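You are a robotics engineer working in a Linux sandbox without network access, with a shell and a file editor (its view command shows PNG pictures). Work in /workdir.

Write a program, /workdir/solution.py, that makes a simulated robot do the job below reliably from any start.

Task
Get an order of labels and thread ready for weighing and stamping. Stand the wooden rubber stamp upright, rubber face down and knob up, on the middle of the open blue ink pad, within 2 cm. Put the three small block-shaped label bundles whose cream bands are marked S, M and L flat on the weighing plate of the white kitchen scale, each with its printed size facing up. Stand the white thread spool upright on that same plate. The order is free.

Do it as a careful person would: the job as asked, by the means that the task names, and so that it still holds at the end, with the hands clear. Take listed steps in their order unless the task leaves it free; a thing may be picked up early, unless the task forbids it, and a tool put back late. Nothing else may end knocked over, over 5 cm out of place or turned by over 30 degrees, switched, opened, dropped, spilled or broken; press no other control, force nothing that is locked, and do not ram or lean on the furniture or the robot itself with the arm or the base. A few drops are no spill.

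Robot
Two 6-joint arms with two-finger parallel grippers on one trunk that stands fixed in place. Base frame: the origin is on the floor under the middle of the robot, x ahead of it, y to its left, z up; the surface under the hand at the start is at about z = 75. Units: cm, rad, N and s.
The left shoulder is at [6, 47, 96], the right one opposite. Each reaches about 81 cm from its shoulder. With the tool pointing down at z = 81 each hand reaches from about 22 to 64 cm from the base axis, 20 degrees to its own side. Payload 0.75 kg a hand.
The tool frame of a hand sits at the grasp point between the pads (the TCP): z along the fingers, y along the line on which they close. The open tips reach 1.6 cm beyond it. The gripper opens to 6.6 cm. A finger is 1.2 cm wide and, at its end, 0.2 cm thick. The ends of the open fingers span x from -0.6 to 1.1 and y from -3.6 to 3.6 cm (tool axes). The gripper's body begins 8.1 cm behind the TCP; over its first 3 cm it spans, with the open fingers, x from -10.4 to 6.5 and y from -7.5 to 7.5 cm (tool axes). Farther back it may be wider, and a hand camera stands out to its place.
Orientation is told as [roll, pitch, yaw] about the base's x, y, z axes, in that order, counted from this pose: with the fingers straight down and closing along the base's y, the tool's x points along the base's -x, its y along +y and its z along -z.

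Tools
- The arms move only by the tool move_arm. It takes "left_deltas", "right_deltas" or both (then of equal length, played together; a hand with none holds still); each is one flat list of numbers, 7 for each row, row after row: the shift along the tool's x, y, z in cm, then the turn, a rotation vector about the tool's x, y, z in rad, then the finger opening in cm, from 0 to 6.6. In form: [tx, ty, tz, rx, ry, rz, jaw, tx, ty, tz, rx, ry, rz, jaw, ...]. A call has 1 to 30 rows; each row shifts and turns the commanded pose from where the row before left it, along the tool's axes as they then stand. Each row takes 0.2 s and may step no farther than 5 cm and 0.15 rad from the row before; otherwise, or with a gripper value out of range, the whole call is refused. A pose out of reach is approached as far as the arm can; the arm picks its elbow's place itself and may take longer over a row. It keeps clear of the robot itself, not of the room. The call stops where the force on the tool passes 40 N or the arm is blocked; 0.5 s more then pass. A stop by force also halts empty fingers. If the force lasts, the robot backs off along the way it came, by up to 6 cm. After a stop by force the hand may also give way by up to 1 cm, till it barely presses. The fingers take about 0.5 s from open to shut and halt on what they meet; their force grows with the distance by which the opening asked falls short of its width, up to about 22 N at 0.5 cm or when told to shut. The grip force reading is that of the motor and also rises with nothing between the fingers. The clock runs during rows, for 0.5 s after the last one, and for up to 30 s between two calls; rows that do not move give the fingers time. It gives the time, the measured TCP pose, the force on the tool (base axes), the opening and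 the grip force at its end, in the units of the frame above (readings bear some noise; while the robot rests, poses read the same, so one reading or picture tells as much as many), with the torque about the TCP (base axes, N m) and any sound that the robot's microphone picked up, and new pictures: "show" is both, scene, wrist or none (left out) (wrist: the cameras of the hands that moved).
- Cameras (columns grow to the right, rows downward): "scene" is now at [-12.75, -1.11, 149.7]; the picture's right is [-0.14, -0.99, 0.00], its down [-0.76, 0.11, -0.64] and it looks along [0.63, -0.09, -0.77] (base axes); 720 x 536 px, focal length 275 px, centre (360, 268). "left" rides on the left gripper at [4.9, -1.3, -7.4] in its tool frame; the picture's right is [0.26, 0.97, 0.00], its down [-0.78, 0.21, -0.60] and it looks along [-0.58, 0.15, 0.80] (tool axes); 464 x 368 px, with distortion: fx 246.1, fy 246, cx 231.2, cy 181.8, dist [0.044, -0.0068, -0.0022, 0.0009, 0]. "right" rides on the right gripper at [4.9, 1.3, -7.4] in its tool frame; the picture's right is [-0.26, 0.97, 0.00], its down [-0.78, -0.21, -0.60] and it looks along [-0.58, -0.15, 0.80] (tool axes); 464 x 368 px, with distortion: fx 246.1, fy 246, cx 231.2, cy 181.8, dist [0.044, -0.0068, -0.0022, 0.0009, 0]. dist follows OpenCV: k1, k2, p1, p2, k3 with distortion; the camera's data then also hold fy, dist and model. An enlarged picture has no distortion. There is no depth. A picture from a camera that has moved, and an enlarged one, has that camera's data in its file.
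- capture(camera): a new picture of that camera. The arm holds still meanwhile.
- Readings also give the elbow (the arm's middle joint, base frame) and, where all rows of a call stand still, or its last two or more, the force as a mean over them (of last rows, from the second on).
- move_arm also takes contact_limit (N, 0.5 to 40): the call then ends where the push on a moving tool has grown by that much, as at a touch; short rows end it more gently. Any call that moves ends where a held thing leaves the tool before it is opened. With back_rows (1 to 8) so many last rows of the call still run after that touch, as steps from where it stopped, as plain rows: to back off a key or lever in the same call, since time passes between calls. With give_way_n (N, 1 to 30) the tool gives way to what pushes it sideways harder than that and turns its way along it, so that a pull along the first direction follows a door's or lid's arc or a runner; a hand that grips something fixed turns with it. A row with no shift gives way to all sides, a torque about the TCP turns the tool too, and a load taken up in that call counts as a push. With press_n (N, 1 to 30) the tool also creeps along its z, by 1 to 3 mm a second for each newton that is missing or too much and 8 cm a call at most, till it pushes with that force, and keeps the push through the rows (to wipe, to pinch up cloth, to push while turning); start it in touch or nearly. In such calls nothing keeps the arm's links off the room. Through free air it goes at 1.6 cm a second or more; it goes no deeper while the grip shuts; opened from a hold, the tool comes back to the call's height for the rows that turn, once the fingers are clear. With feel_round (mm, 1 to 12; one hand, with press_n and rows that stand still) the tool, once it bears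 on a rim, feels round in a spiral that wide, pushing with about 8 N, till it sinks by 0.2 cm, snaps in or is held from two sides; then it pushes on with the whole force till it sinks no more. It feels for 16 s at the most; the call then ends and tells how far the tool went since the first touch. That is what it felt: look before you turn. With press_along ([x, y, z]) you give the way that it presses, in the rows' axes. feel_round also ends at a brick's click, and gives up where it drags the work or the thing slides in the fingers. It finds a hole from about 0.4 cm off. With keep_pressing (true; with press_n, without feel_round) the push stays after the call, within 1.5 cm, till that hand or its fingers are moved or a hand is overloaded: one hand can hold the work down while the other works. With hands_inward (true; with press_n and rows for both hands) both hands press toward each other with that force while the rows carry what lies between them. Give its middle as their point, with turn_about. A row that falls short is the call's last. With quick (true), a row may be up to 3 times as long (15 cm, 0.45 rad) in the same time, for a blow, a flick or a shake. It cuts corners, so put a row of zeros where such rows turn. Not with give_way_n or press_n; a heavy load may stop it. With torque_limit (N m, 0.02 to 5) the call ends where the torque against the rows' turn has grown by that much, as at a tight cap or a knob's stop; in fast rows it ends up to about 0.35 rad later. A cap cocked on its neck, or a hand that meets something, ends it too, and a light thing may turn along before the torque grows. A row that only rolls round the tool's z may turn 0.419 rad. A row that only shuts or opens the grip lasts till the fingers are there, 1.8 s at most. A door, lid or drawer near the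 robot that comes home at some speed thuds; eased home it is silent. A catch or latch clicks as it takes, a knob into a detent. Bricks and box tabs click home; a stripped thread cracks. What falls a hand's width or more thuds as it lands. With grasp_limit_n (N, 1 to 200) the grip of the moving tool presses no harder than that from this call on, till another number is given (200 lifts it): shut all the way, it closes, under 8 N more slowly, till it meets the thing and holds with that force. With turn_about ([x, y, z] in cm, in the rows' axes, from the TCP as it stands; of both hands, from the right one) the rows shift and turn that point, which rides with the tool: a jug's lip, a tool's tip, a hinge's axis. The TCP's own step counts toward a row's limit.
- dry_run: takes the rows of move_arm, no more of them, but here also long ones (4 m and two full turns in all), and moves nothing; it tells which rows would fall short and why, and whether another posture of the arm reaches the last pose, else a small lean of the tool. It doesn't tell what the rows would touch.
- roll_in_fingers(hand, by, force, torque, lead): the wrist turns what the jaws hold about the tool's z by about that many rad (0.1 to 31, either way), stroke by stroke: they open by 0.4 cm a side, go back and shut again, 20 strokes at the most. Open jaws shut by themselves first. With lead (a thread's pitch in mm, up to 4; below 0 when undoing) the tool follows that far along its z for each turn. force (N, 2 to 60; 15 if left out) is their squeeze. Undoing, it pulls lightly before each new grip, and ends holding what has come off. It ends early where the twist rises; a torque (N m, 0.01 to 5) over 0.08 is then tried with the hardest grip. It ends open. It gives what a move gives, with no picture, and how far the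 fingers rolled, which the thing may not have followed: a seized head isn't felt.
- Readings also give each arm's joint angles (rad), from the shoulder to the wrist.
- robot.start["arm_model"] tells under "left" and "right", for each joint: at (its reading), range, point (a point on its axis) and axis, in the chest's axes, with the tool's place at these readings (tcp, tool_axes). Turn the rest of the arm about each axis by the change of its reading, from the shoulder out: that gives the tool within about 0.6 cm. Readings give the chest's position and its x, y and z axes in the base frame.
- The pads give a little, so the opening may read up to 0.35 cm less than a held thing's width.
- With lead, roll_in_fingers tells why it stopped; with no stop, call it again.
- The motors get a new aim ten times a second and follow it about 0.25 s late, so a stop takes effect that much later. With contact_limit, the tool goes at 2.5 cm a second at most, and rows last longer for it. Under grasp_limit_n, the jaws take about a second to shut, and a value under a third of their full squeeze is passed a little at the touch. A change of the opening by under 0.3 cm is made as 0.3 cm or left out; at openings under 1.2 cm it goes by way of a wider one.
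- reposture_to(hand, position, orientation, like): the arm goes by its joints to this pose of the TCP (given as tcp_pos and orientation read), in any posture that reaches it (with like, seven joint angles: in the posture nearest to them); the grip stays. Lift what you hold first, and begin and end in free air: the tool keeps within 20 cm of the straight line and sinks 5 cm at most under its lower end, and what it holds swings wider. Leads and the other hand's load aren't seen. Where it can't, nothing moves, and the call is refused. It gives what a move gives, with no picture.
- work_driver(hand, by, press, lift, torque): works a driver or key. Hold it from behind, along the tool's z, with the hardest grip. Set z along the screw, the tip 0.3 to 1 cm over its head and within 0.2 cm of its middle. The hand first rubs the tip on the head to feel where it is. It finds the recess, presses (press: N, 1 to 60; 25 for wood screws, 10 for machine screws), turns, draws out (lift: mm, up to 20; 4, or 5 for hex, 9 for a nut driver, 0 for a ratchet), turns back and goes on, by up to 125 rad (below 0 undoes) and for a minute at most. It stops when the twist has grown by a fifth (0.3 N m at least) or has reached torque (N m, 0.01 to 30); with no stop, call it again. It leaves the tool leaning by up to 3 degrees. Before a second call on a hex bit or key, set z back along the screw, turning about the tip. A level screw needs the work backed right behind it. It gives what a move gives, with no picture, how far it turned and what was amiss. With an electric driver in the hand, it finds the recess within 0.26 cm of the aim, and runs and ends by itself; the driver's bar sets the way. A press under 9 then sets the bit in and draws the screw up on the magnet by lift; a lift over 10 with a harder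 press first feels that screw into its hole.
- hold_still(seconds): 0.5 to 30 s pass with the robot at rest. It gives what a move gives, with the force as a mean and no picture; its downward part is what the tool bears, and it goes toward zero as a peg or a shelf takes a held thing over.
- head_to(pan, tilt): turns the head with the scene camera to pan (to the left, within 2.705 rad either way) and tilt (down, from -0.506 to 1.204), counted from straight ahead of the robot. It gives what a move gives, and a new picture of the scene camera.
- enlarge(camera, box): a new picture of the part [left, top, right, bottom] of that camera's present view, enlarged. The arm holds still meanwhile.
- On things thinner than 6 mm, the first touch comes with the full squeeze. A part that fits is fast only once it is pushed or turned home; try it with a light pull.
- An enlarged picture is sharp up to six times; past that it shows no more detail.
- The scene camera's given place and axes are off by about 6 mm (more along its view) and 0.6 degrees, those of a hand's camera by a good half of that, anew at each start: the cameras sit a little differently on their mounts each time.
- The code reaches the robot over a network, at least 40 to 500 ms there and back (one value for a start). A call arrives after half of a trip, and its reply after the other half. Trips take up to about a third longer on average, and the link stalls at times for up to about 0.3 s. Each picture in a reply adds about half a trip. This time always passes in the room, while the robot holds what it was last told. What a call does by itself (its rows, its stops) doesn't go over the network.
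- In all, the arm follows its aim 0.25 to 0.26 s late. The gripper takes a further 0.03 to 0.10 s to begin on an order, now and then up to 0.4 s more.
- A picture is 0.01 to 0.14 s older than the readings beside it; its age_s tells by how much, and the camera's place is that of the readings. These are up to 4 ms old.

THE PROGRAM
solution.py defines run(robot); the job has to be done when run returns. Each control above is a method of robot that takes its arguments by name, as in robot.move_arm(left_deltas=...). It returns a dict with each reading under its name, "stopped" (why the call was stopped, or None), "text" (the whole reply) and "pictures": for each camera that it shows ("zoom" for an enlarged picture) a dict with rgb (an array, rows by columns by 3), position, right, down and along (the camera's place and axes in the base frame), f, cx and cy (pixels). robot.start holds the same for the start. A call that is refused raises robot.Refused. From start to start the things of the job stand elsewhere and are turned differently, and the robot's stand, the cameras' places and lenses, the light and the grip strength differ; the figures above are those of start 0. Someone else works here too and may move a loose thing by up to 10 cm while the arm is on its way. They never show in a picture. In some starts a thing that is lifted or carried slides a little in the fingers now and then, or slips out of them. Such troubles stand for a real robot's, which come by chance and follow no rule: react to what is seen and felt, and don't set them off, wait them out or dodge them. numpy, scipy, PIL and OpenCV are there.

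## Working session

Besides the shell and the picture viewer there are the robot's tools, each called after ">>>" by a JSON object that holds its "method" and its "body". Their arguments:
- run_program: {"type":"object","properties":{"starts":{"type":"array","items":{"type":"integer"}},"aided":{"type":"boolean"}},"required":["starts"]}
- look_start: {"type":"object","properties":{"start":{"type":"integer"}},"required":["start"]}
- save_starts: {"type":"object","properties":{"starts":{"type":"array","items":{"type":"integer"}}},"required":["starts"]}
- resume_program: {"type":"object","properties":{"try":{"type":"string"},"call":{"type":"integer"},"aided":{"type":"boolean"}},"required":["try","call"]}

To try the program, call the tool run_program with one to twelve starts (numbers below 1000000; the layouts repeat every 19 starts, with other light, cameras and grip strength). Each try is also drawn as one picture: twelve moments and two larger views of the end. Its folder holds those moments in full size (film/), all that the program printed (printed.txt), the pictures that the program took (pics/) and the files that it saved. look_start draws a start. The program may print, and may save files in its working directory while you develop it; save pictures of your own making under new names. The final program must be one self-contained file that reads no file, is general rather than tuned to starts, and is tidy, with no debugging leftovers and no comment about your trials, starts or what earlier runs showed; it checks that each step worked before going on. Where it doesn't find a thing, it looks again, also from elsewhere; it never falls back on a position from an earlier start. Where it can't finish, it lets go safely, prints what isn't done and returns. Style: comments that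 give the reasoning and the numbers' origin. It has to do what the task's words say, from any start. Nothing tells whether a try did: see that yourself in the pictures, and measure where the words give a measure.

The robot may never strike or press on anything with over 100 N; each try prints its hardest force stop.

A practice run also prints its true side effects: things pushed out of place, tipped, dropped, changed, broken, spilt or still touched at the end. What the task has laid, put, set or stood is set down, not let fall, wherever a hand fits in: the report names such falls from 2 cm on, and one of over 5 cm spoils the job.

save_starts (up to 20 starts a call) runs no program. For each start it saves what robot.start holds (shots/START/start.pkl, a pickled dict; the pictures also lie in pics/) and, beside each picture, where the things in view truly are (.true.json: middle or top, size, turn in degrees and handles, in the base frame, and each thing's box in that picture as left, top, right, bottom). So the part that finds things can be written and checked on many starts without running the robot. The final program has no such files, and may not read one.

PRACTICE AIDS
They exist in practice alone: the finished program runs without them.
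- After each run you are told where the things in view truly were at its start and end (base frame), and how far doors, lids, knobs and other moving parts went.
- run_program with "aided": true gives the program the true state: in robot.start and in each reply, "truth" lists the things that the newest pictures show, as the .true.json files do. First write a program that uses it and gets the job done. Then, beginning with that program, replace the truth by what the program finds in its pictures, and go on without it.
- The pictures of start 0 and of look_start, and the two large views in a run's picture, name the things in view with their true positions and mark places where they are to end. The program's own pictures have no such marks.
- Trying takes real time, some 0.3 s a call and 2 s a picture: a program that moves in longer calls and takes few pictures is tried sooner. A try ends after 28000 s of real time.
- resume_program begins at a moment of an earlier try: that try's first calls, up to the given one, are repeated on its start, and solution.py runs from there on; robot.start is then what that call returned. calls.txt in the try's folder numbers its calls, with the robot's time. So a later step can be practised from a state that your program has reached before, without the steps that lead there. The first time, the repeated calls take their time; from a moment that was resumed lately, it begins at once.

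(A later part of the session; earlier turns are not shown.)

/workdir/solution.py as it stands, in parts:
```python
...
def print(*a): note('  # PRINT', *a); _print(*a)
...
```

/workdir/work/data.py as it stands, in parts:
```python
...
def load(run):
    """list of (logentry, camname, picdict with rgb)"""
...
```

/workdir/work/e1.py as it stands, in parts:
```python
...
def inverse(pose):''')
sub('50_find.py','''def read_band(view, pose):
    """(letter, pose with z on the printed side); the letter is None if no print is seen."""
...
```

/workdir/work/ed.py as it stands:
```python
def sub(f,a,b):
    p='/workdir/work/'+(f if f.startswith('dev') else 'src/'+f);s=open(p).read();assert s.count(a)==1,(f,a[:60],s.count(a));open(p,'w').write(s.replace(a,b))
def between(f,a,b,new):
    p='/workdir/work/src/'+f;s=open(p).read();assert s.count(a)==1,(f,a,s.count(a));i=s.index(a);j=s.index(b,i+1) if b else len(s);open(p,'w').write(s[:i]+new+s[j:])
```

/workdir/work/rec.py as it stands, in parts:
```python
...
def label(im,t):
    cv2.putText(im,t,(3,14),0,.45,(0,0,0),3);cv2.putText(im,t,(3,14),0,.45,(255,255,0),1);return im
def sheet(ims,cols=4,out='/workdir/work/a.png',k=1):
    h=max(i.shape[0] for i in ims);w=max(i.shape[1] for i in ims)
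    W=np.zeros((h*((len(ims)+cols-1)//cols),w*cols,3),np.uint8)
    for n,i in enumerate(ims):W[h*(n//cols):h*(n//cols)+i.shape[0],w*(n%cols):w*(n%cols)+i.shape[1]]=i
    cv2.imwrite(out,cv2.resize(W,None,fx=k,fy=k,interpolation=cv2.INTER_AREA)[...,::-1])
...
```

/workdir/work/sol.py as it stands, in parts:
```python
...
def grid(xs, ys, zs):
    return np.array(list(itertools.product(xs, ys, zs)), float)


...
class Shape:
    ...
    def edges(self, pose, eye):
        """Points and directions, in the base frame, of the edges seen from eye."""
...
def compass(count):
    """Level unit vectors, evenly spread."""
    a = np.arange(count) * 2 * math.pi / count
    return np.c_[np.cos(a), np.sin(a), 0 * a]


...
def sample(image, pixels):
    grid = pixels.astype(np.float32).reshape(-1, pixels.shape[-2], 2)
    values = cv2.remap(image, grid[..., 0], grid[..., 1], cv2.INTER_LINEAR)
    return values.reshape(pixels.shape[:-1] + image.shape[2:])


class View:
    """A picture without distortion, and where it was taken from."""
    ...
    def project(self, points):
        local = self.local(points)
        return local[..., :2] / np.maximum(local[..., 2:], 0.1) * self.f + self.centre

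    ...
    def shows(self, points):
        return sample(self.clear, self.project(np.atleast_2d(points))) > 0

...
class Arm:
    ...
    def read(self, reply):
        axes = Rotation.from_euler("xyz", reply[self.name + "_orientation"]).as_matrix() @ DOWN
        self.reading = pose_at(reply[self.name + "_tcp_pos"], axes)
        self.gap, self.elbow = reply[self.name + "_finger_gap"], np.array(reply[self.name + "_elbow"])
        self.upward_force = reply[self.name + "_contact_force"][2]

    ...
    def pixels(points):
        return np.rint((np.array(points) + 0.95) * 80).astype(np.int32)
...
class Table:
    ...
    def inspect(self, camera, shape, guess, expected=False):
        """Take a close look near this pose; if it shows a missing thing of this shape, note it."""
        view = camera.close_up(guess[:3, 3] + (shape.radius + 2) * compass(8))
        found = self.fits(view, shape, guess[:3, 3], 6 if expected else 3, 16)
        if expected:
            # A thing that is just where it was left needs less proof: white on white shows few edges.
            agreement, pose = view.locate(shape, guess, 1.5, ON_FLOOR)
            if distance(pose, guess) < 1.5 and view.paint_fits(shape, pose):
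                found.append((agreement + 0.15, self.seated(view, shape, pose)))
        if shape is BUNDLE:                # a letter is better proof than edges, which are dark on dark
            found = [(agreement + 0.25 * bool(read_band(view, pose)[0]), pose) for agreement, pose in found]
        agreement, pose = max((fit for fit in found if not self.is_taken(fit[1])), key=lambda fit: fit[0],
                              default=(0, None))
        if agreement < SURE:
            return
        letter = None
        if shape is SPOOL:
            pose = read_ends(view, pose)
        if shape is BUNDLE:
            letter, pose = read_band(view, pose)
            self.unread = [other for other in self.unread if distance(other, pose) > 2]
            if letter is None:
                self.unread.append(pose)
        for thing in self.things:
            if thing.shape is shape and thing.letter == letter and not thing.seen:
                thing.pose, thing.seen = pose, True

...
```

View /workdir/work/a.png

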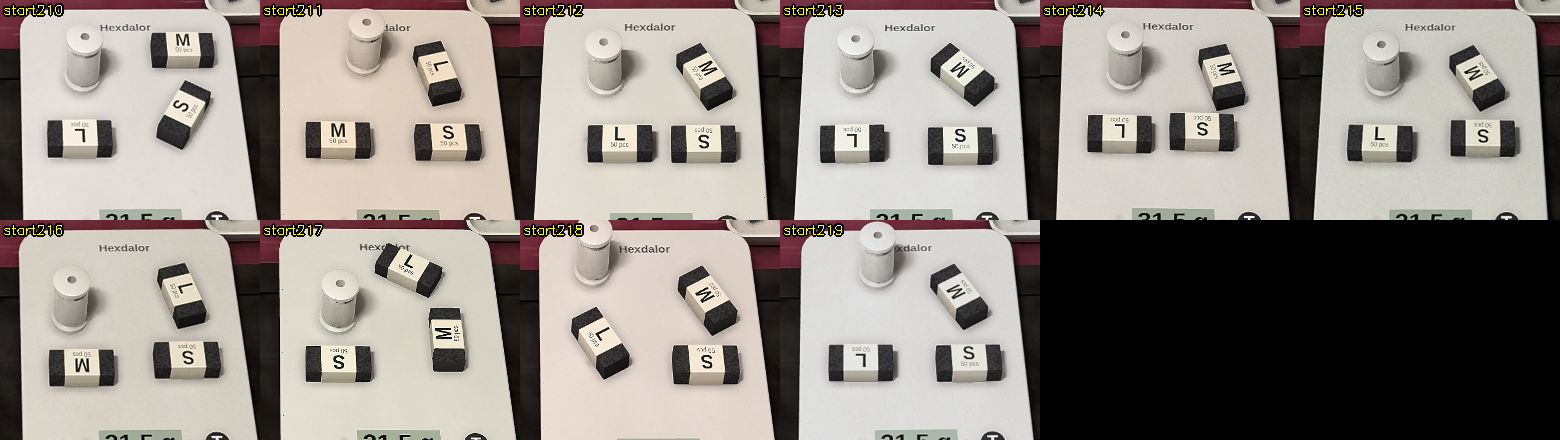

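```bash
cd /workdir; cat > /tmp/e.py <<'E'
import sys;sys.path.insert(0,'/workdir/work')
from ed import sub
sub('30_view.py','''    grid = pixels.astype(np.float32).reshape(-1, pixels.shape[-2], 2)
    values = cv2.remap(image, grid[..., 0], grid[..., 1], cv2.INTER_LINEAR)
''','''    """The image's values at these places between its pixels; 0 outside it."""
    rows = pixels.astype(np.float32).reshape(-1, pixels.shape[-2], 2)
    values = cv2.remap(image, rows[..., 0], rows[..., 1], cv2.INTER_LINEAR)
''')
sub('50_find.py','''        if expected:
            # A thing that is just where it was left needs less proof: white on white shows few edges.
''','''        # A thing that is just where it was left needs less proof: white on white shows few edges.
        # Not so if the hand lost it aslant, for it cannot have stayed like that.
        if expected and np.abs(guess[2, :3]).max() > 0.97:
''')
E
python3 /tmp/e.py; work/build.sh; cp work/sol.py solution.py
python3 -m pyflakes solution.py 2>&1 | head; python3 -m py_compile solution.py && echo compiled
awk 'length>120{print FILENAME": "FNR": "length}' solution.py
python3 - <<'E'
import ast,re,collections
src=open('/workdir/solution.py').read();t=ast.parse(src)
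names=set()
for n in ast.walk(t):
    if isinstance(n,(ast.FunctionDef,ast.ClassDef)):names.add(n.name)
    if isinstance(n,ast.Name) and isinstance(n.ctx,ast.Store):names.add(n.id)
    if isinstance(n,ast.Attribute) and isinstance(n.ctx,ast.Store):names.add(n.attr)
    if isinstance(n,ast.arg):names.add(n.arg)
print('used once:',[n for n in sorted(names) if len(re.findall(r'\b'+re.escape(n)+r'\b',src))<2])
E
grep -n -i -E "truth|open\(|pickle|trial|\btry [0-9]|start [0-9]|debug|earlier run|sleep" solution.py; wc -l solution.py; ls runs/021_start210 runs/021_start210/film; ls runs/021_start210/pics | tail -6
```

```text
python3.13: No module named pyflakes
compiled
used once: []
1483 solution.py
runs/021_start210:
calls.txt
film
film.png
log.pkl
log.txt
pics
printed.txt
rec.pkl
solution.py

runs/021_start210/film:
00_0s.png
01_15s.png
02_42s.png
03_59s.png
04_87s.png
05_103s.png
06_131s.png
07_158s.png
08_200s.png
09_238s.png
10_301s.png
11_345s.png
258_left.json
258_left.png
269_zoom.json
269_zoom.png
270_zoom.json
270_zoom.png
```

>>> {"method": "run_program", "body": {"starts": [400,401,402,403,404,405,406,407,408,409,410,411], "aided": false}}

```text
start 400: the program ran to its end; ended at 250 s after 165 calls; force stops 0; side effects: none; picture: runs/022_start400/film.png
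truly, at the start (base frame, cm): rubber stamp middle [49.9, 3.7, 78.9], turned 0.0 degrees; ink pad middle [42.1, 20.6, 75.6], turned -5.0 degrees; label bundle middle [40.6, -28.9, 75.7], turned -113.0 degrees; kitchen scale pan top [50.8, -10.0, 76.8], turned -90.0 degrees; label bundle middle [35.0, -23.4, 75.7], turned -97.0 degrees; label bundle middle [52.7, -35.7, 75.7], turned 71.0 degrees; thread spool middle [51.8, 9.3, 77.1], turned 3.0 degrees; kitchen scale tare button middle [40.4, -15.5, 76.9], slid to -0.0 (shut 0.0, open 0.2); kitchen scale middle [49.0, -10.0, 75.9], turned -90.0 degrees; size label middle [63.1, -22.4, 74.9], turned 26.0 degrees; size label middle [63.1, -28.5, 74.9], turned -16.0 degrees; size label middle [63.6, -25.4, 74.9], turned 21.0 degrees; size label middle [63.7, -19.5, 74.9], turned 19.0 degrees; size label middle [63.2, -31.5, 74.9], turned 0.0 degrees; size label middle [63.8, -34.5, 74.9], turned 20.0 degrees; size label middle [67.5, -25.4, 74.9], turned -2.0 degrees
truly, at the end (base frame, cm): rubber stamp middle [42.1, 20.5, 80.0], turned -12.0 degrees; ink pad middle [42.1, 20.6, 75.6], turned -5.0 degrees; label bundle middle [47.0, -13.7, 77.5], turned -90.0 degrees; kitchen scale pan top [50.8, -10.0, 76.8], turned -90.0 degrees; label bundle middle [53.2, -13.9, 77.5], turned -151.0 degrees; label bundle middle [47.0, -5.8, 77.5], turned 90.0 degrees; thread spool middle [53.2, -6.3, 78.9], turned -42.0 degrees; kitchen scale tare button middle [40.4, -15.5, 76.9], slid to -0.0 (shut 0.0, open 0.2)
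truly, parts that move: kitchen scale tare button slides from 0 (shut) to 2 (open) mm: -0 at the start, -0 to -0 on the way, -0 at the end
done

start 401: the program ran to its end; ended at 291 s after 175 calls; force stops 0; side effects: none; picture: runs/022_start401/film.png
truly, at the start (base frame, cm): rubber stamp middle [35.2, 15.1, 78.9], turned 0.0 degrees; ink pad middle [47.1, 8.9, 75.6], turned -54.0 degrees; label bundle middle [50.0, -24.5, 75.7], turned -145.0 degrees; kitchen scale pan top [45.8, -10.0, 76.8], turned -90.0 degrees; label bundle middle [31.3, -31.2, 75.7], turned -64.0 degrees; label bundle middle [41.2, -35.0, 75.7], turned 172.0 degrees; thread spool middle [29.0, 2.8, 77.1], turned -15.0 degrees; kitchen scale tare button middle [35.4, -15.5, 76.9], slid to -0.0 (shut 0.0, open 0.2); kitchen scale middle [44.0, -10.0, 75.9], turned -90.0 degrees; size label middle [58.1, -28.5, 74.9], turned -16.0 degrees; size label middle [58.2, -31.5, 74.9], turned 0.0 degrees; size label middle [58.6, -25.4, 74.9], turned 21.0 degrees; size label middle [58.1, -22.5, 74.9], turned 26.0 degrees; size label middle [58.8, -34.5, 74.9], turned 20.0 degrees; size label middle [58.7, -19.5, 74.9], turned 19.0 degrees; size label middle [62.2, -31.5, 74.9], turned -34.0 degrees
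truly, at the end (base frame, cm): rubber stamp middle [47.4, 8.8, 80.0], turned -45.0 degrees; ink pad middle [47.1, 8.9, 75.6], turned -54.0 degrees; label bundle middle [41.9, -13.9, 77.5], turned -89.0 degrees; kitchen scale pan top [45.8, -10.0, 76.8], turned -90.0 degrees; label bundle middle [42.0, -5.9, 77.5], turned -90.0 degrees; label bundle middle [48.0, -13.7, 77.5], turned -165.0 degrees; thread spool middle [49.8, -6.1, 78.9], turned -46.0 degrees; kitchen scale tare button middle [35.4, -15.5, 76.9], slid to -0.0 (shut 0.0, open 0.2); size label middle [58.8, -34.5, 74.9], turned 20.0 degrees
truly, parts that move: kitchen scale tare button slides from 0 (shut) to 2 (open) mm: -0 at the start, -0 to -0 on the way, -0 at the end
trouble: bundle S is not where it was
done

start 402: the program ran to its end; ended at 306 s after 176 calls; force stops 0; side effects: none; picture: runs/022_start402/film.png
truly, at the start (base frame, cm): rubber stamp middle [43.8, 16.8, 78.9], turned 0.0 degrees; ink pad middle [45.0, 39.9, 75.6], turned -65.0 degrees; label bundle middle [33.3, -18.9, 75.7], turned 101.0 degrees; kitchen scale pan top [45.8, 0.0, 76.8], turned -90.0 degrees; label bundle middle [40.2, -16.6, 75.7], turned -149.0 degrees; label bundle middle [44.6, -22.4, 75.7], turned -151.0 degrees; thread spool middle [31.5, 11.8, 77.1], turned -167.0 degrees; kitchen scale tare button middle [35.4, -5.5, 76.9], slid to -0.0 (shut 0.0, open 0.2); kitchen scale middle [44.0, 0.0, 75.9], turned -90.0 degrees; notebook middle [63.5, 32.3, 75.4], turned -158.0 degrees; size label middle [58.1, -12.5, 74.9], turned 26.0 degrees; size label middle [58.7, -9.5, 74.9], turned 19.0 degrees; size label middle [58.6, -15.4, 74.9], turned 21.0 degrees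; size label middle [58.1, -18.5, 74.9], turned -16.0 degrees; size label middle [58.2, -21.5, 74.9], turned 0.0 degrees; size label middle [58.8, -24.5, 74.9], turned 20.0 degrees
truly, at the end (base frame, cm): rubber stamp middle [45.0, 40.2, 80.0], turned -54.0 degrees; ink pad middle [45.0, 39.9, 75.6], turned -65.0 degrees; label bundle middle [41.6, -4.3, 77.5], turned 91.0 degrees; kitchen scale pan top [45.7, 0.0, 76.8], turned -90.0 degrees; label bundle middle [48.0, -3.7, 77.5], turned -134.0 degrees; label bundle middle [41.8, 2.4, 77.5], turned -89.0 degrees; thread spool middle [48.0, 3.2, 78.9], turned 164.0 degrees; pen middle [63.7, 43.0, 75.3], turned 14.0 degrees
truly, parts that move: kitchen scale tare button slides from 0 (shut) to 2 (open) mm: -0 at the start, -0 to -0 on the way, -0 at the end
trouble: bundle M is not where it was
done

start 403: the program ran to its end; ended at 281 s after 174 calls; force stops 0; side effects: none; picture: runs/022_start403/film.png
truly, at the start (base frame, cm): rubber stamp middle [40.0, 19.3, 78.9], turned 0.0 degrees; ink pad middle [48.4, 38.4, 75.6], turned -174.0 degrees; label bundle middle [54.2, -23.7, 75.7], turned -30.0 degrees; kitchen scale pan top [50.8, 0.0, 76.8], turned -90.0 degrees; label bundle middle [43.6, -17.1, 75.7], turned 80.0 degrees; label bundle middle [37.2, -29.8, 75.7], turned -135.0 degrees; thread spool middle [47.2, 29.0, 77.1], turned -163.0 degrees; kitchen scale tare button middle [40.4, -5.5, 76.9], slid to -0.0 (shut 0.0, open 0.2); kitchen scale middle [49.0, 0.0, 75.9], turned -90.0 degrees
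truly, at the end (base frame, cm): rubber stamp middle [49.1, 38.3, 80.0], turned 4.0 degrees; ink pad middle [48.4, 38.4, 75.6], turned -174.0 degrees; label bundle middle [49.5, -3.7, 77.5], turned 45.0 degrees; kitchen scale pan top [50.8, 0.0, 76.8], turned -90.0 degrees; label bundle middle [47.6, 2.6, 77.5], turned 61.0 degrees; label bundle middle [54.3, -2.3, 77.5], turned -60.0 degrees; thread spool middle [52.8, 3.7, 78.9], turned 138.0 degrees
truly, parts that move: kitchen scale tare button slides from 0 (shut) to 2 (open) mm: -0 at the start, -0 to -0 on the way, -0 at the end
done

start 404: the program ran to its end; ended at 287 s after 180 calls; force stops 0; side effects: none; picture: runs/022_start404/film.png
truly, at the start (base frame, cm): rubber stamp middle [41.5, 17.0, 78.9], turned 0.0 degrees; ink pad middle [47.6, 32.7, 75.6], turned 18.0 degrees; label bundle middle [38.9, -22.0, 75.7], turned 21.0 degrees; kitchen scale pan top [50.8, -5.0, 76.8], turned -90.0 degrees; label bundle middle [50.8, -29.8, 75.7], turned -113.0 degrees; label bundle middle [41.9, -31.8, 75.7], turned 153.0 degrees; thread spool middle [38.2, 25.6, 77.1], turned -92.0 degrees; kitchen scale tare button middle [40.4, -10.5, 76.9], slid to -0.0 (shut 0.0, open 0.2); kitchen scale middle [49.0, -5.0, 75.9], turned -90.0 degrees; size label middle [63.1, -17.5, 74.9], turned 26.0 degrees; size label middle [63.7, -14.5, 74.9], turned 19.0 degrees; size label middle [63.6, -20.4, 74.9], turned 21.0 degrees; size label middle [63.1, -23.5, 74.9], turned -16.0 degrees
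truly, at the end (base frame, cm): rubber stamp middle [48.2, 32.6, 80.0], turned 7.0 degrees; ink pad middle [47.6, 32.7, 75.6], turned 18.0 degrees; label bundle middle [47.0, -8.7, 77.5], turned 90.0 degrees; kitchen scale pan top [50.8, -5.0, 76.8], turned -90.0 degrees; label bundle middle [53.0, -8.4, 77.5], turned -150.0 degrees; label bundle middle [47.4, -1.1, 77.5], turned 89.0 degrees; thread spool middle [52.9, -1.3, 78.9], turned -166.0 degrees
truly, parts that move: kitchen scale tare button slides from 0 (shut) to 2 (open) mm: -0 at the start, -0 to -0 on the way, -0 at the end
done

start 405: the program ran to its end; ended at 267 s after 176 calls; force stops 0; side effects: none; picture: runs/022_start405/film.png
truly, at the start (base frame, cm): rubber stamp middle [49.7, 26.9, 78.9], turned 0.0 degrees; ink pad middle [35.2, 25.1, 75.6], turned -177.0 degrees; label bundle middle [44.3, -15.7, 75.7], turned 10.0 degrees; kitchen scale pan top [45.8, 0.0, 76.8], turned -90.0 degrees; label bundle middle [31.8, -25.9, 75.7], turned 120.0 degrees; label bundle middle [42.4, -34.9, 75.7], turned -103.0 degrees; thread spool middle [38.5, 15.8, 77.1], turned 76.0 degrees; kitchen scale tare button middle [35.4, -5.5, 76.9], slid to -0.0 (shut 0.0, open 0.2); kitchen scale middle [44.0, 0.0, 75.9], turned -90.0 degrees; size label middle [58.1, -18.5, 74.9], turned -16.0 degrees; size label middle [58.2, -21.5, 74.9], turned 0.0 degrees; size label middle [58.6, -15.4, 74.9], turned 21.0 degrees; size label middle [58.1, -12.5, 74.9], turned 26.0 degrees; size label middle [58.8, -24.5, 74.9], turned 20.0 degrees; size label middle [58.7, -9.5, 74.9], turned 19.0 degrees; size label middle [62.2, -21.5, 74.9], turned -34.0 degrees
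truly, at the end (base frame, cm): rubber stamp middle [35.2, 24.8, 80.0], turned -1.0 degrees; ink pad middle [35.2, 25.1, 75.6], turned -177.0 degrees; label bundle middle [42.0, -3.8, 77.5], turned 90.0 degrees; kitchen scale pan top [45.8, 0.0, 76.8], turned -90.0 degrees; label bundle middle [47.8, -3.6, 77.5], turned 31.0 degrees; label bundle middle [42.3, 3.8, 77.5], turned -91.0 degrees; thread spool middle [47.6, 3.7, 78.9], turned 31.0 degrees; pen middle [63.7, 43.0, 75.3], turned 14.0 degrees; marker middle [65.6, 39.5, 75.9], turned -70.0 degrees
truly, parts that move: kitchen scale tare button slides from 0 (shut) to 2 (open) mm: -0 at the start, -0 to -0 on the way, -0 at the end
done

start 406: the program ran to its end; ended at 266 s after 176 calls; force stops 0; side effects: none; picture: runs/022_start406/film.png
truly, at the start (base frame, cm): rubber stamp middle [50.1, 13.8, 78.9], turned 0.0 degrees; ink pad middle [48.5, 29.5, 75.6], turned -99.0 degrees; label bundle middle [35.4, -30.7, 75.7], turned 130.0 degrees; kitchen scale pan top [45.8, -10.0, 76.8], turned -90.0 degrees; label bundle middle [29.9, -26.8, 75.7], turned 90.0 degrees; label bundle middle [46.9, -42.1, 75.7], turned 158.0 degrees; thread spool middle [28.8, -3.9, 77.1], turned 167.0 degrees; size label middle [58.2, -31.5, 74.9], turned 0.0 degrees; size label middle [58.8, -34.5, 74.9], turned 20.0 degrees; size label middle [58.1, -28.5, 74.9], turned -16.0 degrees; size label middle [58.6, -25.4, 74.9], turned 21.0 degrees; size label middle [62.2, -31.5, 74.9], turned -34.0 degrees; size label middle [62.7, -34.4, 74.9], turned -21.0 degrees; size label middle [62.6, -28.6, 74.9], turned 1.0 degrees; sorting tray middle [62.5, -27.0, 75.3], turned -90.0 degrees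; size label middle [62.5, -25.4, 74.9], turned -2.0 degrees
truly, at the end (base frame, cm): rubber stamp middle [47.9, 29.5, 80.0], turned 72.0 degrees; ink pad middle [48.5, 29.5, 75.6], turned -99.0 degrees; label bundle middle [41.8, -13.9, 77.5], turned 90.0 degrees; kitchen scale pan top [45.8, -10.0, 76.8], turned -90.0 degrees; label bundle middle [42.0, -5.6, 77.5], turned 90.0 degrees; label bundle middle [47.9, -13.7, 77.5], turned -165.0 degrees; thread spool middle [50.0, -5.2, 78.9], turned -161.0 degrees; kitchen scale tare button middle [35.4, -15.5, 76.9], slid to -0.0 (shut 0.0, open 0.2); size label middle [58.8, -34.5, 74.9], turned 20.0 degrees
truly, parts that move: kitchen scale tare button slides from 0 (shut) to 2 (open) mm: -0 at the start, -0 to -0 on the way, -0 at the end
done

start 407: the program ran to its end; ended at 255 s after 180 calls; force stops 0; side effects: none; picture: runs/022_start407/film.png
truly, at the start (base frame, cm): rubber stamp middle [37.3, 15.6, 78.9], turned 0.0 degrees; ink pad middle [35.5, 29.0, 75.6], turned 160.0 degrees; label bundle middle [44.2, -29.6, 75.7], turned 155.0 degrees; kitchen scale pan top [40.8, -10.0, 76.8], turned -90.0 degrees; label bundle middle [27.2, -29.1, 75.7], turned -11.0 degrees; label bundle middle [27.9, -35.1, 75.7], turned -126.0 degrees; thread spool middle [24.5, 20.5, 77.1], turned 163.0 degrees; kitchen scale middle [39.0, -10.0, 75.9], turned -90.0 degrees; size label middle [53.1, -28.5, 74.9], turned -16.0 degrees; size label middle [53.2, -31.5, 74.9], turned 0.0 degrees; size label middle [53.6, -25.4, 74.9], turned 21.0 degrees; size label middle [53.1, -22.5, 74.9], turned 26.0 degrees; size label middle [53.8, -34.5, 74.9], turned 20.0 degrees;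 size label middle [53.7, -19.5, 74.9], turned 19.0 degrees; size label middle [57.2, -31.5, 74.9], turned -34.0 degrees; size label middle [57.6, -28.6, 74.9], turned 1.0 degrees
truly, at the end (base frame, cm): rubber stamp middle [35.5, 29.0, 80.0], turned -9.0 degrees; ink pad middle [35.5, 29.0, 75.6], turned 160.0 degrees; label bundle middle [38.5, -14.1, 77.5], turned 180.0 degrees; kitchen scale pan top [40.8, -10.0, 76.8], turned -90.0 degrees; label bundle middle [44.9, -13.9, 77.5], turned -90.0 degrees; label bundle middle [36.9, -5.7, 77.5], turned -90.0 degrees; thread spool middle [45.1, -6.2, 78.9], turned -78.0 degrees; kitchen scale tare button middle [30.4, -15.5, 76.9], slid to -0.0 (shut 0.0, open 0.2); pen middle [58.7, 33.0, 75.3], turned 14.0 degrees; size label middle [53.6, -25.4, 74.9], turned 21.0 degrees; pink rag middle [52.0, 70.7, 75.2], its own corners [[48.3, 75.8, 75.0], [47.9, 65.6, 75.1], [51.8, 63.6, 75.4], [58.6, 75.8, 75.4]], 75% lying open; size label middle [57.6, -28.6, 74.9], turned 1.0 degrees; size label middle [53.1, -22.5, 74.9], turned 26.0 degrees; marker middle [60.6, 29.5, 75.9], turned -70.0 degrees; sorting tray middle [57.5, -27.0, 75.3], turned -90.0 degrees; size label middle [57.5, -25.4, 74.9], turned -2.0 degrees
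truly, parts that move: kitchen scale tare button slides from 0 (shut) to 2 (open) mm: -0 at the start, -0 to -0 on the way, -0 at the end
done

start 408: the program ran to its end; ended at 322 s after 169 calls; force stops 0; side effects: none; picture: runs/022_start408/film.png
truly, at the start (base frame, cm): rubber stamp middle [52.7, 8.2, 78.9], turned 0.0 degrees; ink pad middle [47.7, 20.5, 75.6], turned -33.0 degrees; label bundle middle [54.0, -36.7, 75.7], turned 119.0 degrees; kitchen scale pan top [50.8, -10.0, 76.8], turned -90.0 degrees; label bundle middle [41.0, -33.1, 75.7], turned 106.0 degrees; label bundle middle [50.0, -30.7, 75.7], turned 154.0 degrees; thread spool middle [42.5, 2.4, 77.1], turned 172.0 degrees; kitchen scale tare button middle [40.4, -15.5, 76.9], slid to -0.0 (shut 0.0, open 0.2); size label middle [63.2, -31.5, 74.9], turned 0.0 degrees; size label middle [63.8, -34.5, 74.9], turned 20.0 degrees; size label middle [63.1, -28.5, 74.9], turned -16.0 degrees; size label middle [63.6, -25.4, 74.9], turned 21.0 degrees; kitchen scale middle [49.0, -10.0, 75.9], turned -90.0 degrees; size label middle [67.2, -31.5, 74.9], turned -34.0 degrees; size label middle [67.7, -34.4, 74.9], turned -21.0 degrees; size label middle [67.6, -28.6, 74.9], turned 1.0 degrees
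truly, at the end (base frame, cm): rubber stamp middle [47.7, 20.7, 80.0], turned -21.0 degrees; ink pad middle [47.7, 20.5, 75.6], turned -33.0 degrees; label bundle middle [47.0, -13.9, 77.5], turned 90.0 degrees; kitchen scale pan top [50.8, -10.0, 76.8], turned -90.0 degrees; label bundle middle [53.4, -14.0, 77.5], turned 29.0 degrees; label bundle middle [49.0, -6.1, 77.5], turned -150.0 degrees; thread spool middle [55.4, -6.1, 78.9], turned 127.0 degrees; kitchen scale tare button middle [40.4, -15.5, 76.9], slid to -0.0 (shut 0.0, open 0.2)
truly, parts that move: kitchen scale tare button slides from 0 (shut) to 2 (open) mm: -0 at the start, -0 to -0 on the way, -0 at the end
done

start 409: the program ran to its end; ended at 277 s after 184 calls; force stops 0; side effects: none; picture: runs/022_start409/film.png
truly, at the start (base frame, cm): rubber stamp middle [50.2, 20.8, 78.9], turned 0.0 degrees; ink pad middle [32.6, 19.7, 75.6], turned 22.0 degrees; label bundle middle [45.4, -20.0, 75.7], turned -97.0 degrees; kitchen scale pan top [45.8, -5.0, 76.8], turned -90.0 degrees; label bundle middle [36.4, -24.3, 75.7], turned -27.0 degrees; label bundle middle [28.3, -27.9, 75.7], turned -143.0 degrees; thread spool middle [30.8, 10.7, 77.1], turned -102.0 degrees; kitchen scale tare button middle [35.4, -10.5, 76.9], slid to -0.0 (shut 0.0, open 0.2); kitchen scale middle [44.0, -5.0, 75.9], turned -90.0 degrees; pink rag middle [57.0, 75.7, 75.2], its own corners [[53.3, 80.8, 75.0], [52.9, 70.6, 75.1], [56.8, 68.6, 75.4], [63.6, 80.8, 75.4]], 75% lying open; size label middle [58.1, -17.4, 74.9], turned 26.0 degrees; size label middle [58.7, -14.5, 74.9], turned 19.0 degrees; size label middle [58.6, -20.4, 74.9], turned 21.0 degrees; size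 label middle [58.1, -23.5, 74.9], turned -16.0 degrees; size label middle [58.2, -26.5, 74.9], turned 0.0 degrees; size label middle [62.6, -17.4, 74.9], turned -32.0 degrees
truly, at the end (base frame, cm): rubber stamp middle [32.1, 19.8, 80.0], turned 13.0 degrees; ink pad middle [32.6, 19.7, 75.6], turned 21.0 degrees; label bundle middle [41.9, -8.8, 77.5], turned -90.0 degrees; kitchen scale pan top [45.8, -5.0, 76.8], turned -90.0 degrees; label bundle middle [47.7, -8.8, 77.5], turned 30.0 degrees; label bundle middle [41.3, -0.9, 77.5], turned 89.0 degrees; thread spool middle [49.8, -2.8, 78.9], turned -132.0 degrees; kitchen scale tare button middle [35.4, -10.5, 76.9], slid to -0.0 (shut 0.0, open 0.2); pen middle [63.7, 38.0, 75.3], turned 14.0 degrees
truly, parts that move: kitchen scale tare button slides from 0 (shut) to 2 (open) mm: -0 at the start, -0 to -0 on the way, -0 at the end
trouble: bundle S is not where it was
done

start 410: the program ran to its end; ended at 276 s after 184 calls; force stops 0; side effects: none; picture: runs/022_start410/film.png
truly, at the start (base frame, cm): rubber stamp middle [44.7, 14.2, 78.9], turned 0.0 degrees; ink pad middle [44.4, 32.4, 75.6], turned -6.0 degrees; label bundle middle [37.7, -32.6, 75.7], turned -12.0 degrees; kitchen scale pan top [40.8, -5.0, 76.8], turned -90.0 degrees; label bundle middle [32.0, -21.3, 75.7], turned 107.0 degrees; label bundle middle [43.4, -19.4, 75.7], turned -74.0 degrees; thread spool middle [23.0, 20.2, 77.1], turned 128.0 degrees; kitchen scale tare button middle [30.4, -10.5, 76.9], slid to -0.0 (shut 0.0, open 0.2); kitchen scale middle [39.0, -5.0, 75.9], turned -90.0 degrees; size label middle [53.1, -23.5, 74.9], turned -16.0 degrees; size label middle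 [53.1, -17.5, 74.9], turned 26.0 degrees; size label middle [53.6, -20.4, 74.9], turned 21.0 degrees; size label middle [53.2, -26.5, 74.9], turned 0.0 degrees; size label middle [53.7, -14.5, 74.9], turned 19.0 degrees; size label middle [53.8, -29.5, 74.9], turned 20.0 degrees; size label middle [57.5, -20.4, 74.9], turned -2.0 degrees
truly, at the end (base frame, cm): rubber stamp middle [44.3, 32.5, 80.0], turned 5.0 degrees; ink pad middle [44.4, 32.4, 75.6], turned -6.0 degrees; label bundle middle [37.3, -8.6, 77.5], turned 90.0 degrees; kitchen scale pan top [40.8, -5.0, 76.8], turned -90.0 degrees; label bundle middle [43.0, -8.8, 77.5], turned 134.0 degrees; label bundle middle [37.4, -0.7, 77.5], turned -90.0 degrees; thread spool middle [45.3, -1.0, 78.9], turned -142.0 degrees; pen middle [58.7, 38.0, 75.3], turned 14.0 degrees; size label middle [53.8, -29.5, 74.9], turned 20.0 degrees; size label middle [53.2, -26.5, 74.9], turned 0.0 degrees; marker middle [60.6, 34.5, 75.9], turned -70.0 degrees; size label middle [57.7, -29.5, 74.9], turned -21.0 degrees; size label middle [53.1, -23.5, 74.9], turned -16.0 degrees; notebook middle [58.5, 27.3, 75.4], turned -158.0 degrees; size label middle [57.2, -26.5, 74.9], turned -34.0 degrees; S and M label tub middle [66.2, 46.5, 79.0], turned -93.0 degrees
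truly, parts that move: kitchen scale tare button slides from 0 (shut) to 2 (open) mm: -0 at the start, -0 to -0 on the way, -0 at the end
trouble: bundle M is not where it was
done

start 411: the program ran to its end; ended at 290 s after 188 calls; force stops 0; side effects: none; picture: runs/022_start411/film.png
truly, at the start (base frame, cm): rubber stamp middle [48.7, 2.9, 78.9], turned 0.0 degrees; ink pad middle [37.2, 18.4, 75.6], turned -80.0 degrees; label bundle middle [46.4, -34.8, 75.7], turned 128.0 degrees; kitchen scale pan top [45.8, -10.0, 76.8], turned -90.0 degrees; label bundle middle [39.9, -25.4, 75.7], turned 119.0 degrees; label bundle middle [34.3, -23.4, 75.7], turned 85.0 degrees; thread spool middle [27.8, 9.1, 77.1], turned -90.0 degrees; kitchen scale tare button middle [35.4, -15.5, 76.9], slid to -0.0 (shut 0.0, open 0.2); size label middle [58.1, -28.5, 74.9], turned -16.0 degrees; size label middle [58.2, -31.5, 74.9], turned 0.0 degrees; kitchen scale middle [44.0, -10.0, 75.9], turned -90.0 degrees; size label middle [58.6, -25.4, 74.9], turned 21.0 degrees; size label middle [58.8, -34.5, 74.9], turned 20.0 degrees; size label middle [58.1, -22.5, 74.9], turned 26.0 degrees; size label middle [58.7, -19.5, 74.9], turned 19.0 degrees; size label middle [62.2, -31.5, 74.9], turned -34.0 degrees
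truly, at the end (base frame, cm): rubber stamp middle [37.0, 18.7, 80.0], turned -68.0 degrees; ink pad middle [37.2, 18.4, 75.6], turned -80.0 degrees; label bundle middle [43.7, -14.1, 77.5], turned 166.0 degrees; kitchen scale pan top [45.8, -10.0, 76.8], turned -90.0 degrees; label bundle middle [41.8, -8.1, 77.5], turned 120.0 degrees; label bundle middle [49.9, -11.5, 77.5], turned 60.0 degrees; thread spool middle [49.9, -5.2, 78.9], turned -105.0 degrees; kitchen scale tare button middle [35.4, -15.5, 76.9], slid to -0.0 (shut 0.0, open 0.2); size label middle [58.8, -34.5, 74.9], turned 20.0 degrees
truly, parts that move: kitchen scale tare button slides from 0 (shut) to 2 (open) mm: -0 at the start, -0 to -0 on the way, -0 at the end
trouble: bundle M is not where it was
done
```

```bash
cd /workdir; export OMP_NUM_THREADS=1; cat runs/022_start400/pics/$(ls runs/022_start400/pics | grep zoom.json | tail -1) | head -c 600; echo; cat > work/ends2.py <<'E'
import sys,glob,json,numpy as np,cv2
sys.path.insert(0,'/workdir/work')
from rec import S,label,sheet
# scale pan and pad places by layout, from the runs' reports
P={400:(50.8,-10,42.1,20.6),401:(45.8,-10,47.1,8.9),402:(45.8,0,45,39.9),403:(50.8,0,48.4,38.4),404:(50.8,-5,47.6,32.7),405:(45.8,0,35.2,25.1),
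   406:(45.8,-10,48.5,29.5),407:(40.8,-10,35.5,29),408:(50.8,-10,47.7,20.5),409:(45.8,-5,32.6,19.7),410:(40.8,-5,44.4,32.4),411:(45.8,-10,37.2,18.4)}
ims=[]
for d in sorted(glob.glob('/workdir/runs/'+sys.argv[1]+'*')):
    n=int(d.split('start')[-1]);files=sorted(glob.glob(d+'/pics/*_zoom.png'))[-2:];row=[]
    for c,r in ((np.array([*P[n][:2],77]),10),(np.array([*P[n][2:],78]),9)):
        best=None
        for f in files:
            j=json.load(open(f[:-3]+'json'));j['rgb']=cv2.imread(f)[...,::-1].copy();v=S.View(j)
            if v.shows(c+7*S.compass(8)).all():best=v
        px=best.project(c+r*S.compass(8));lo=np.maximum(px.min(0).astype(int)-[0,8],0);hi=px.max(0).astype(int)
        row.append(cv2.resize(best.rgb[lo[1]:hi[1],lo[0]:hi[0]],(250,220),interpolation=cv2.INTER_CUBIC))
    ims.append(label(np.hstack(row),str(n)))
sheet(ims,3)
E
python3 work/ends2.py 022
```

```text
{"position": [-13.08, 0.02, 149.16], "right": [0.0015, -1.0, 0.0], "down": [-0.8131, -0.0012, -0.5822], "along": [0.5822, 0.0009, -0.8131], "f": 1812.0, "cx": 246.0, "cy": 523.0, "age_s": 0.04}
```

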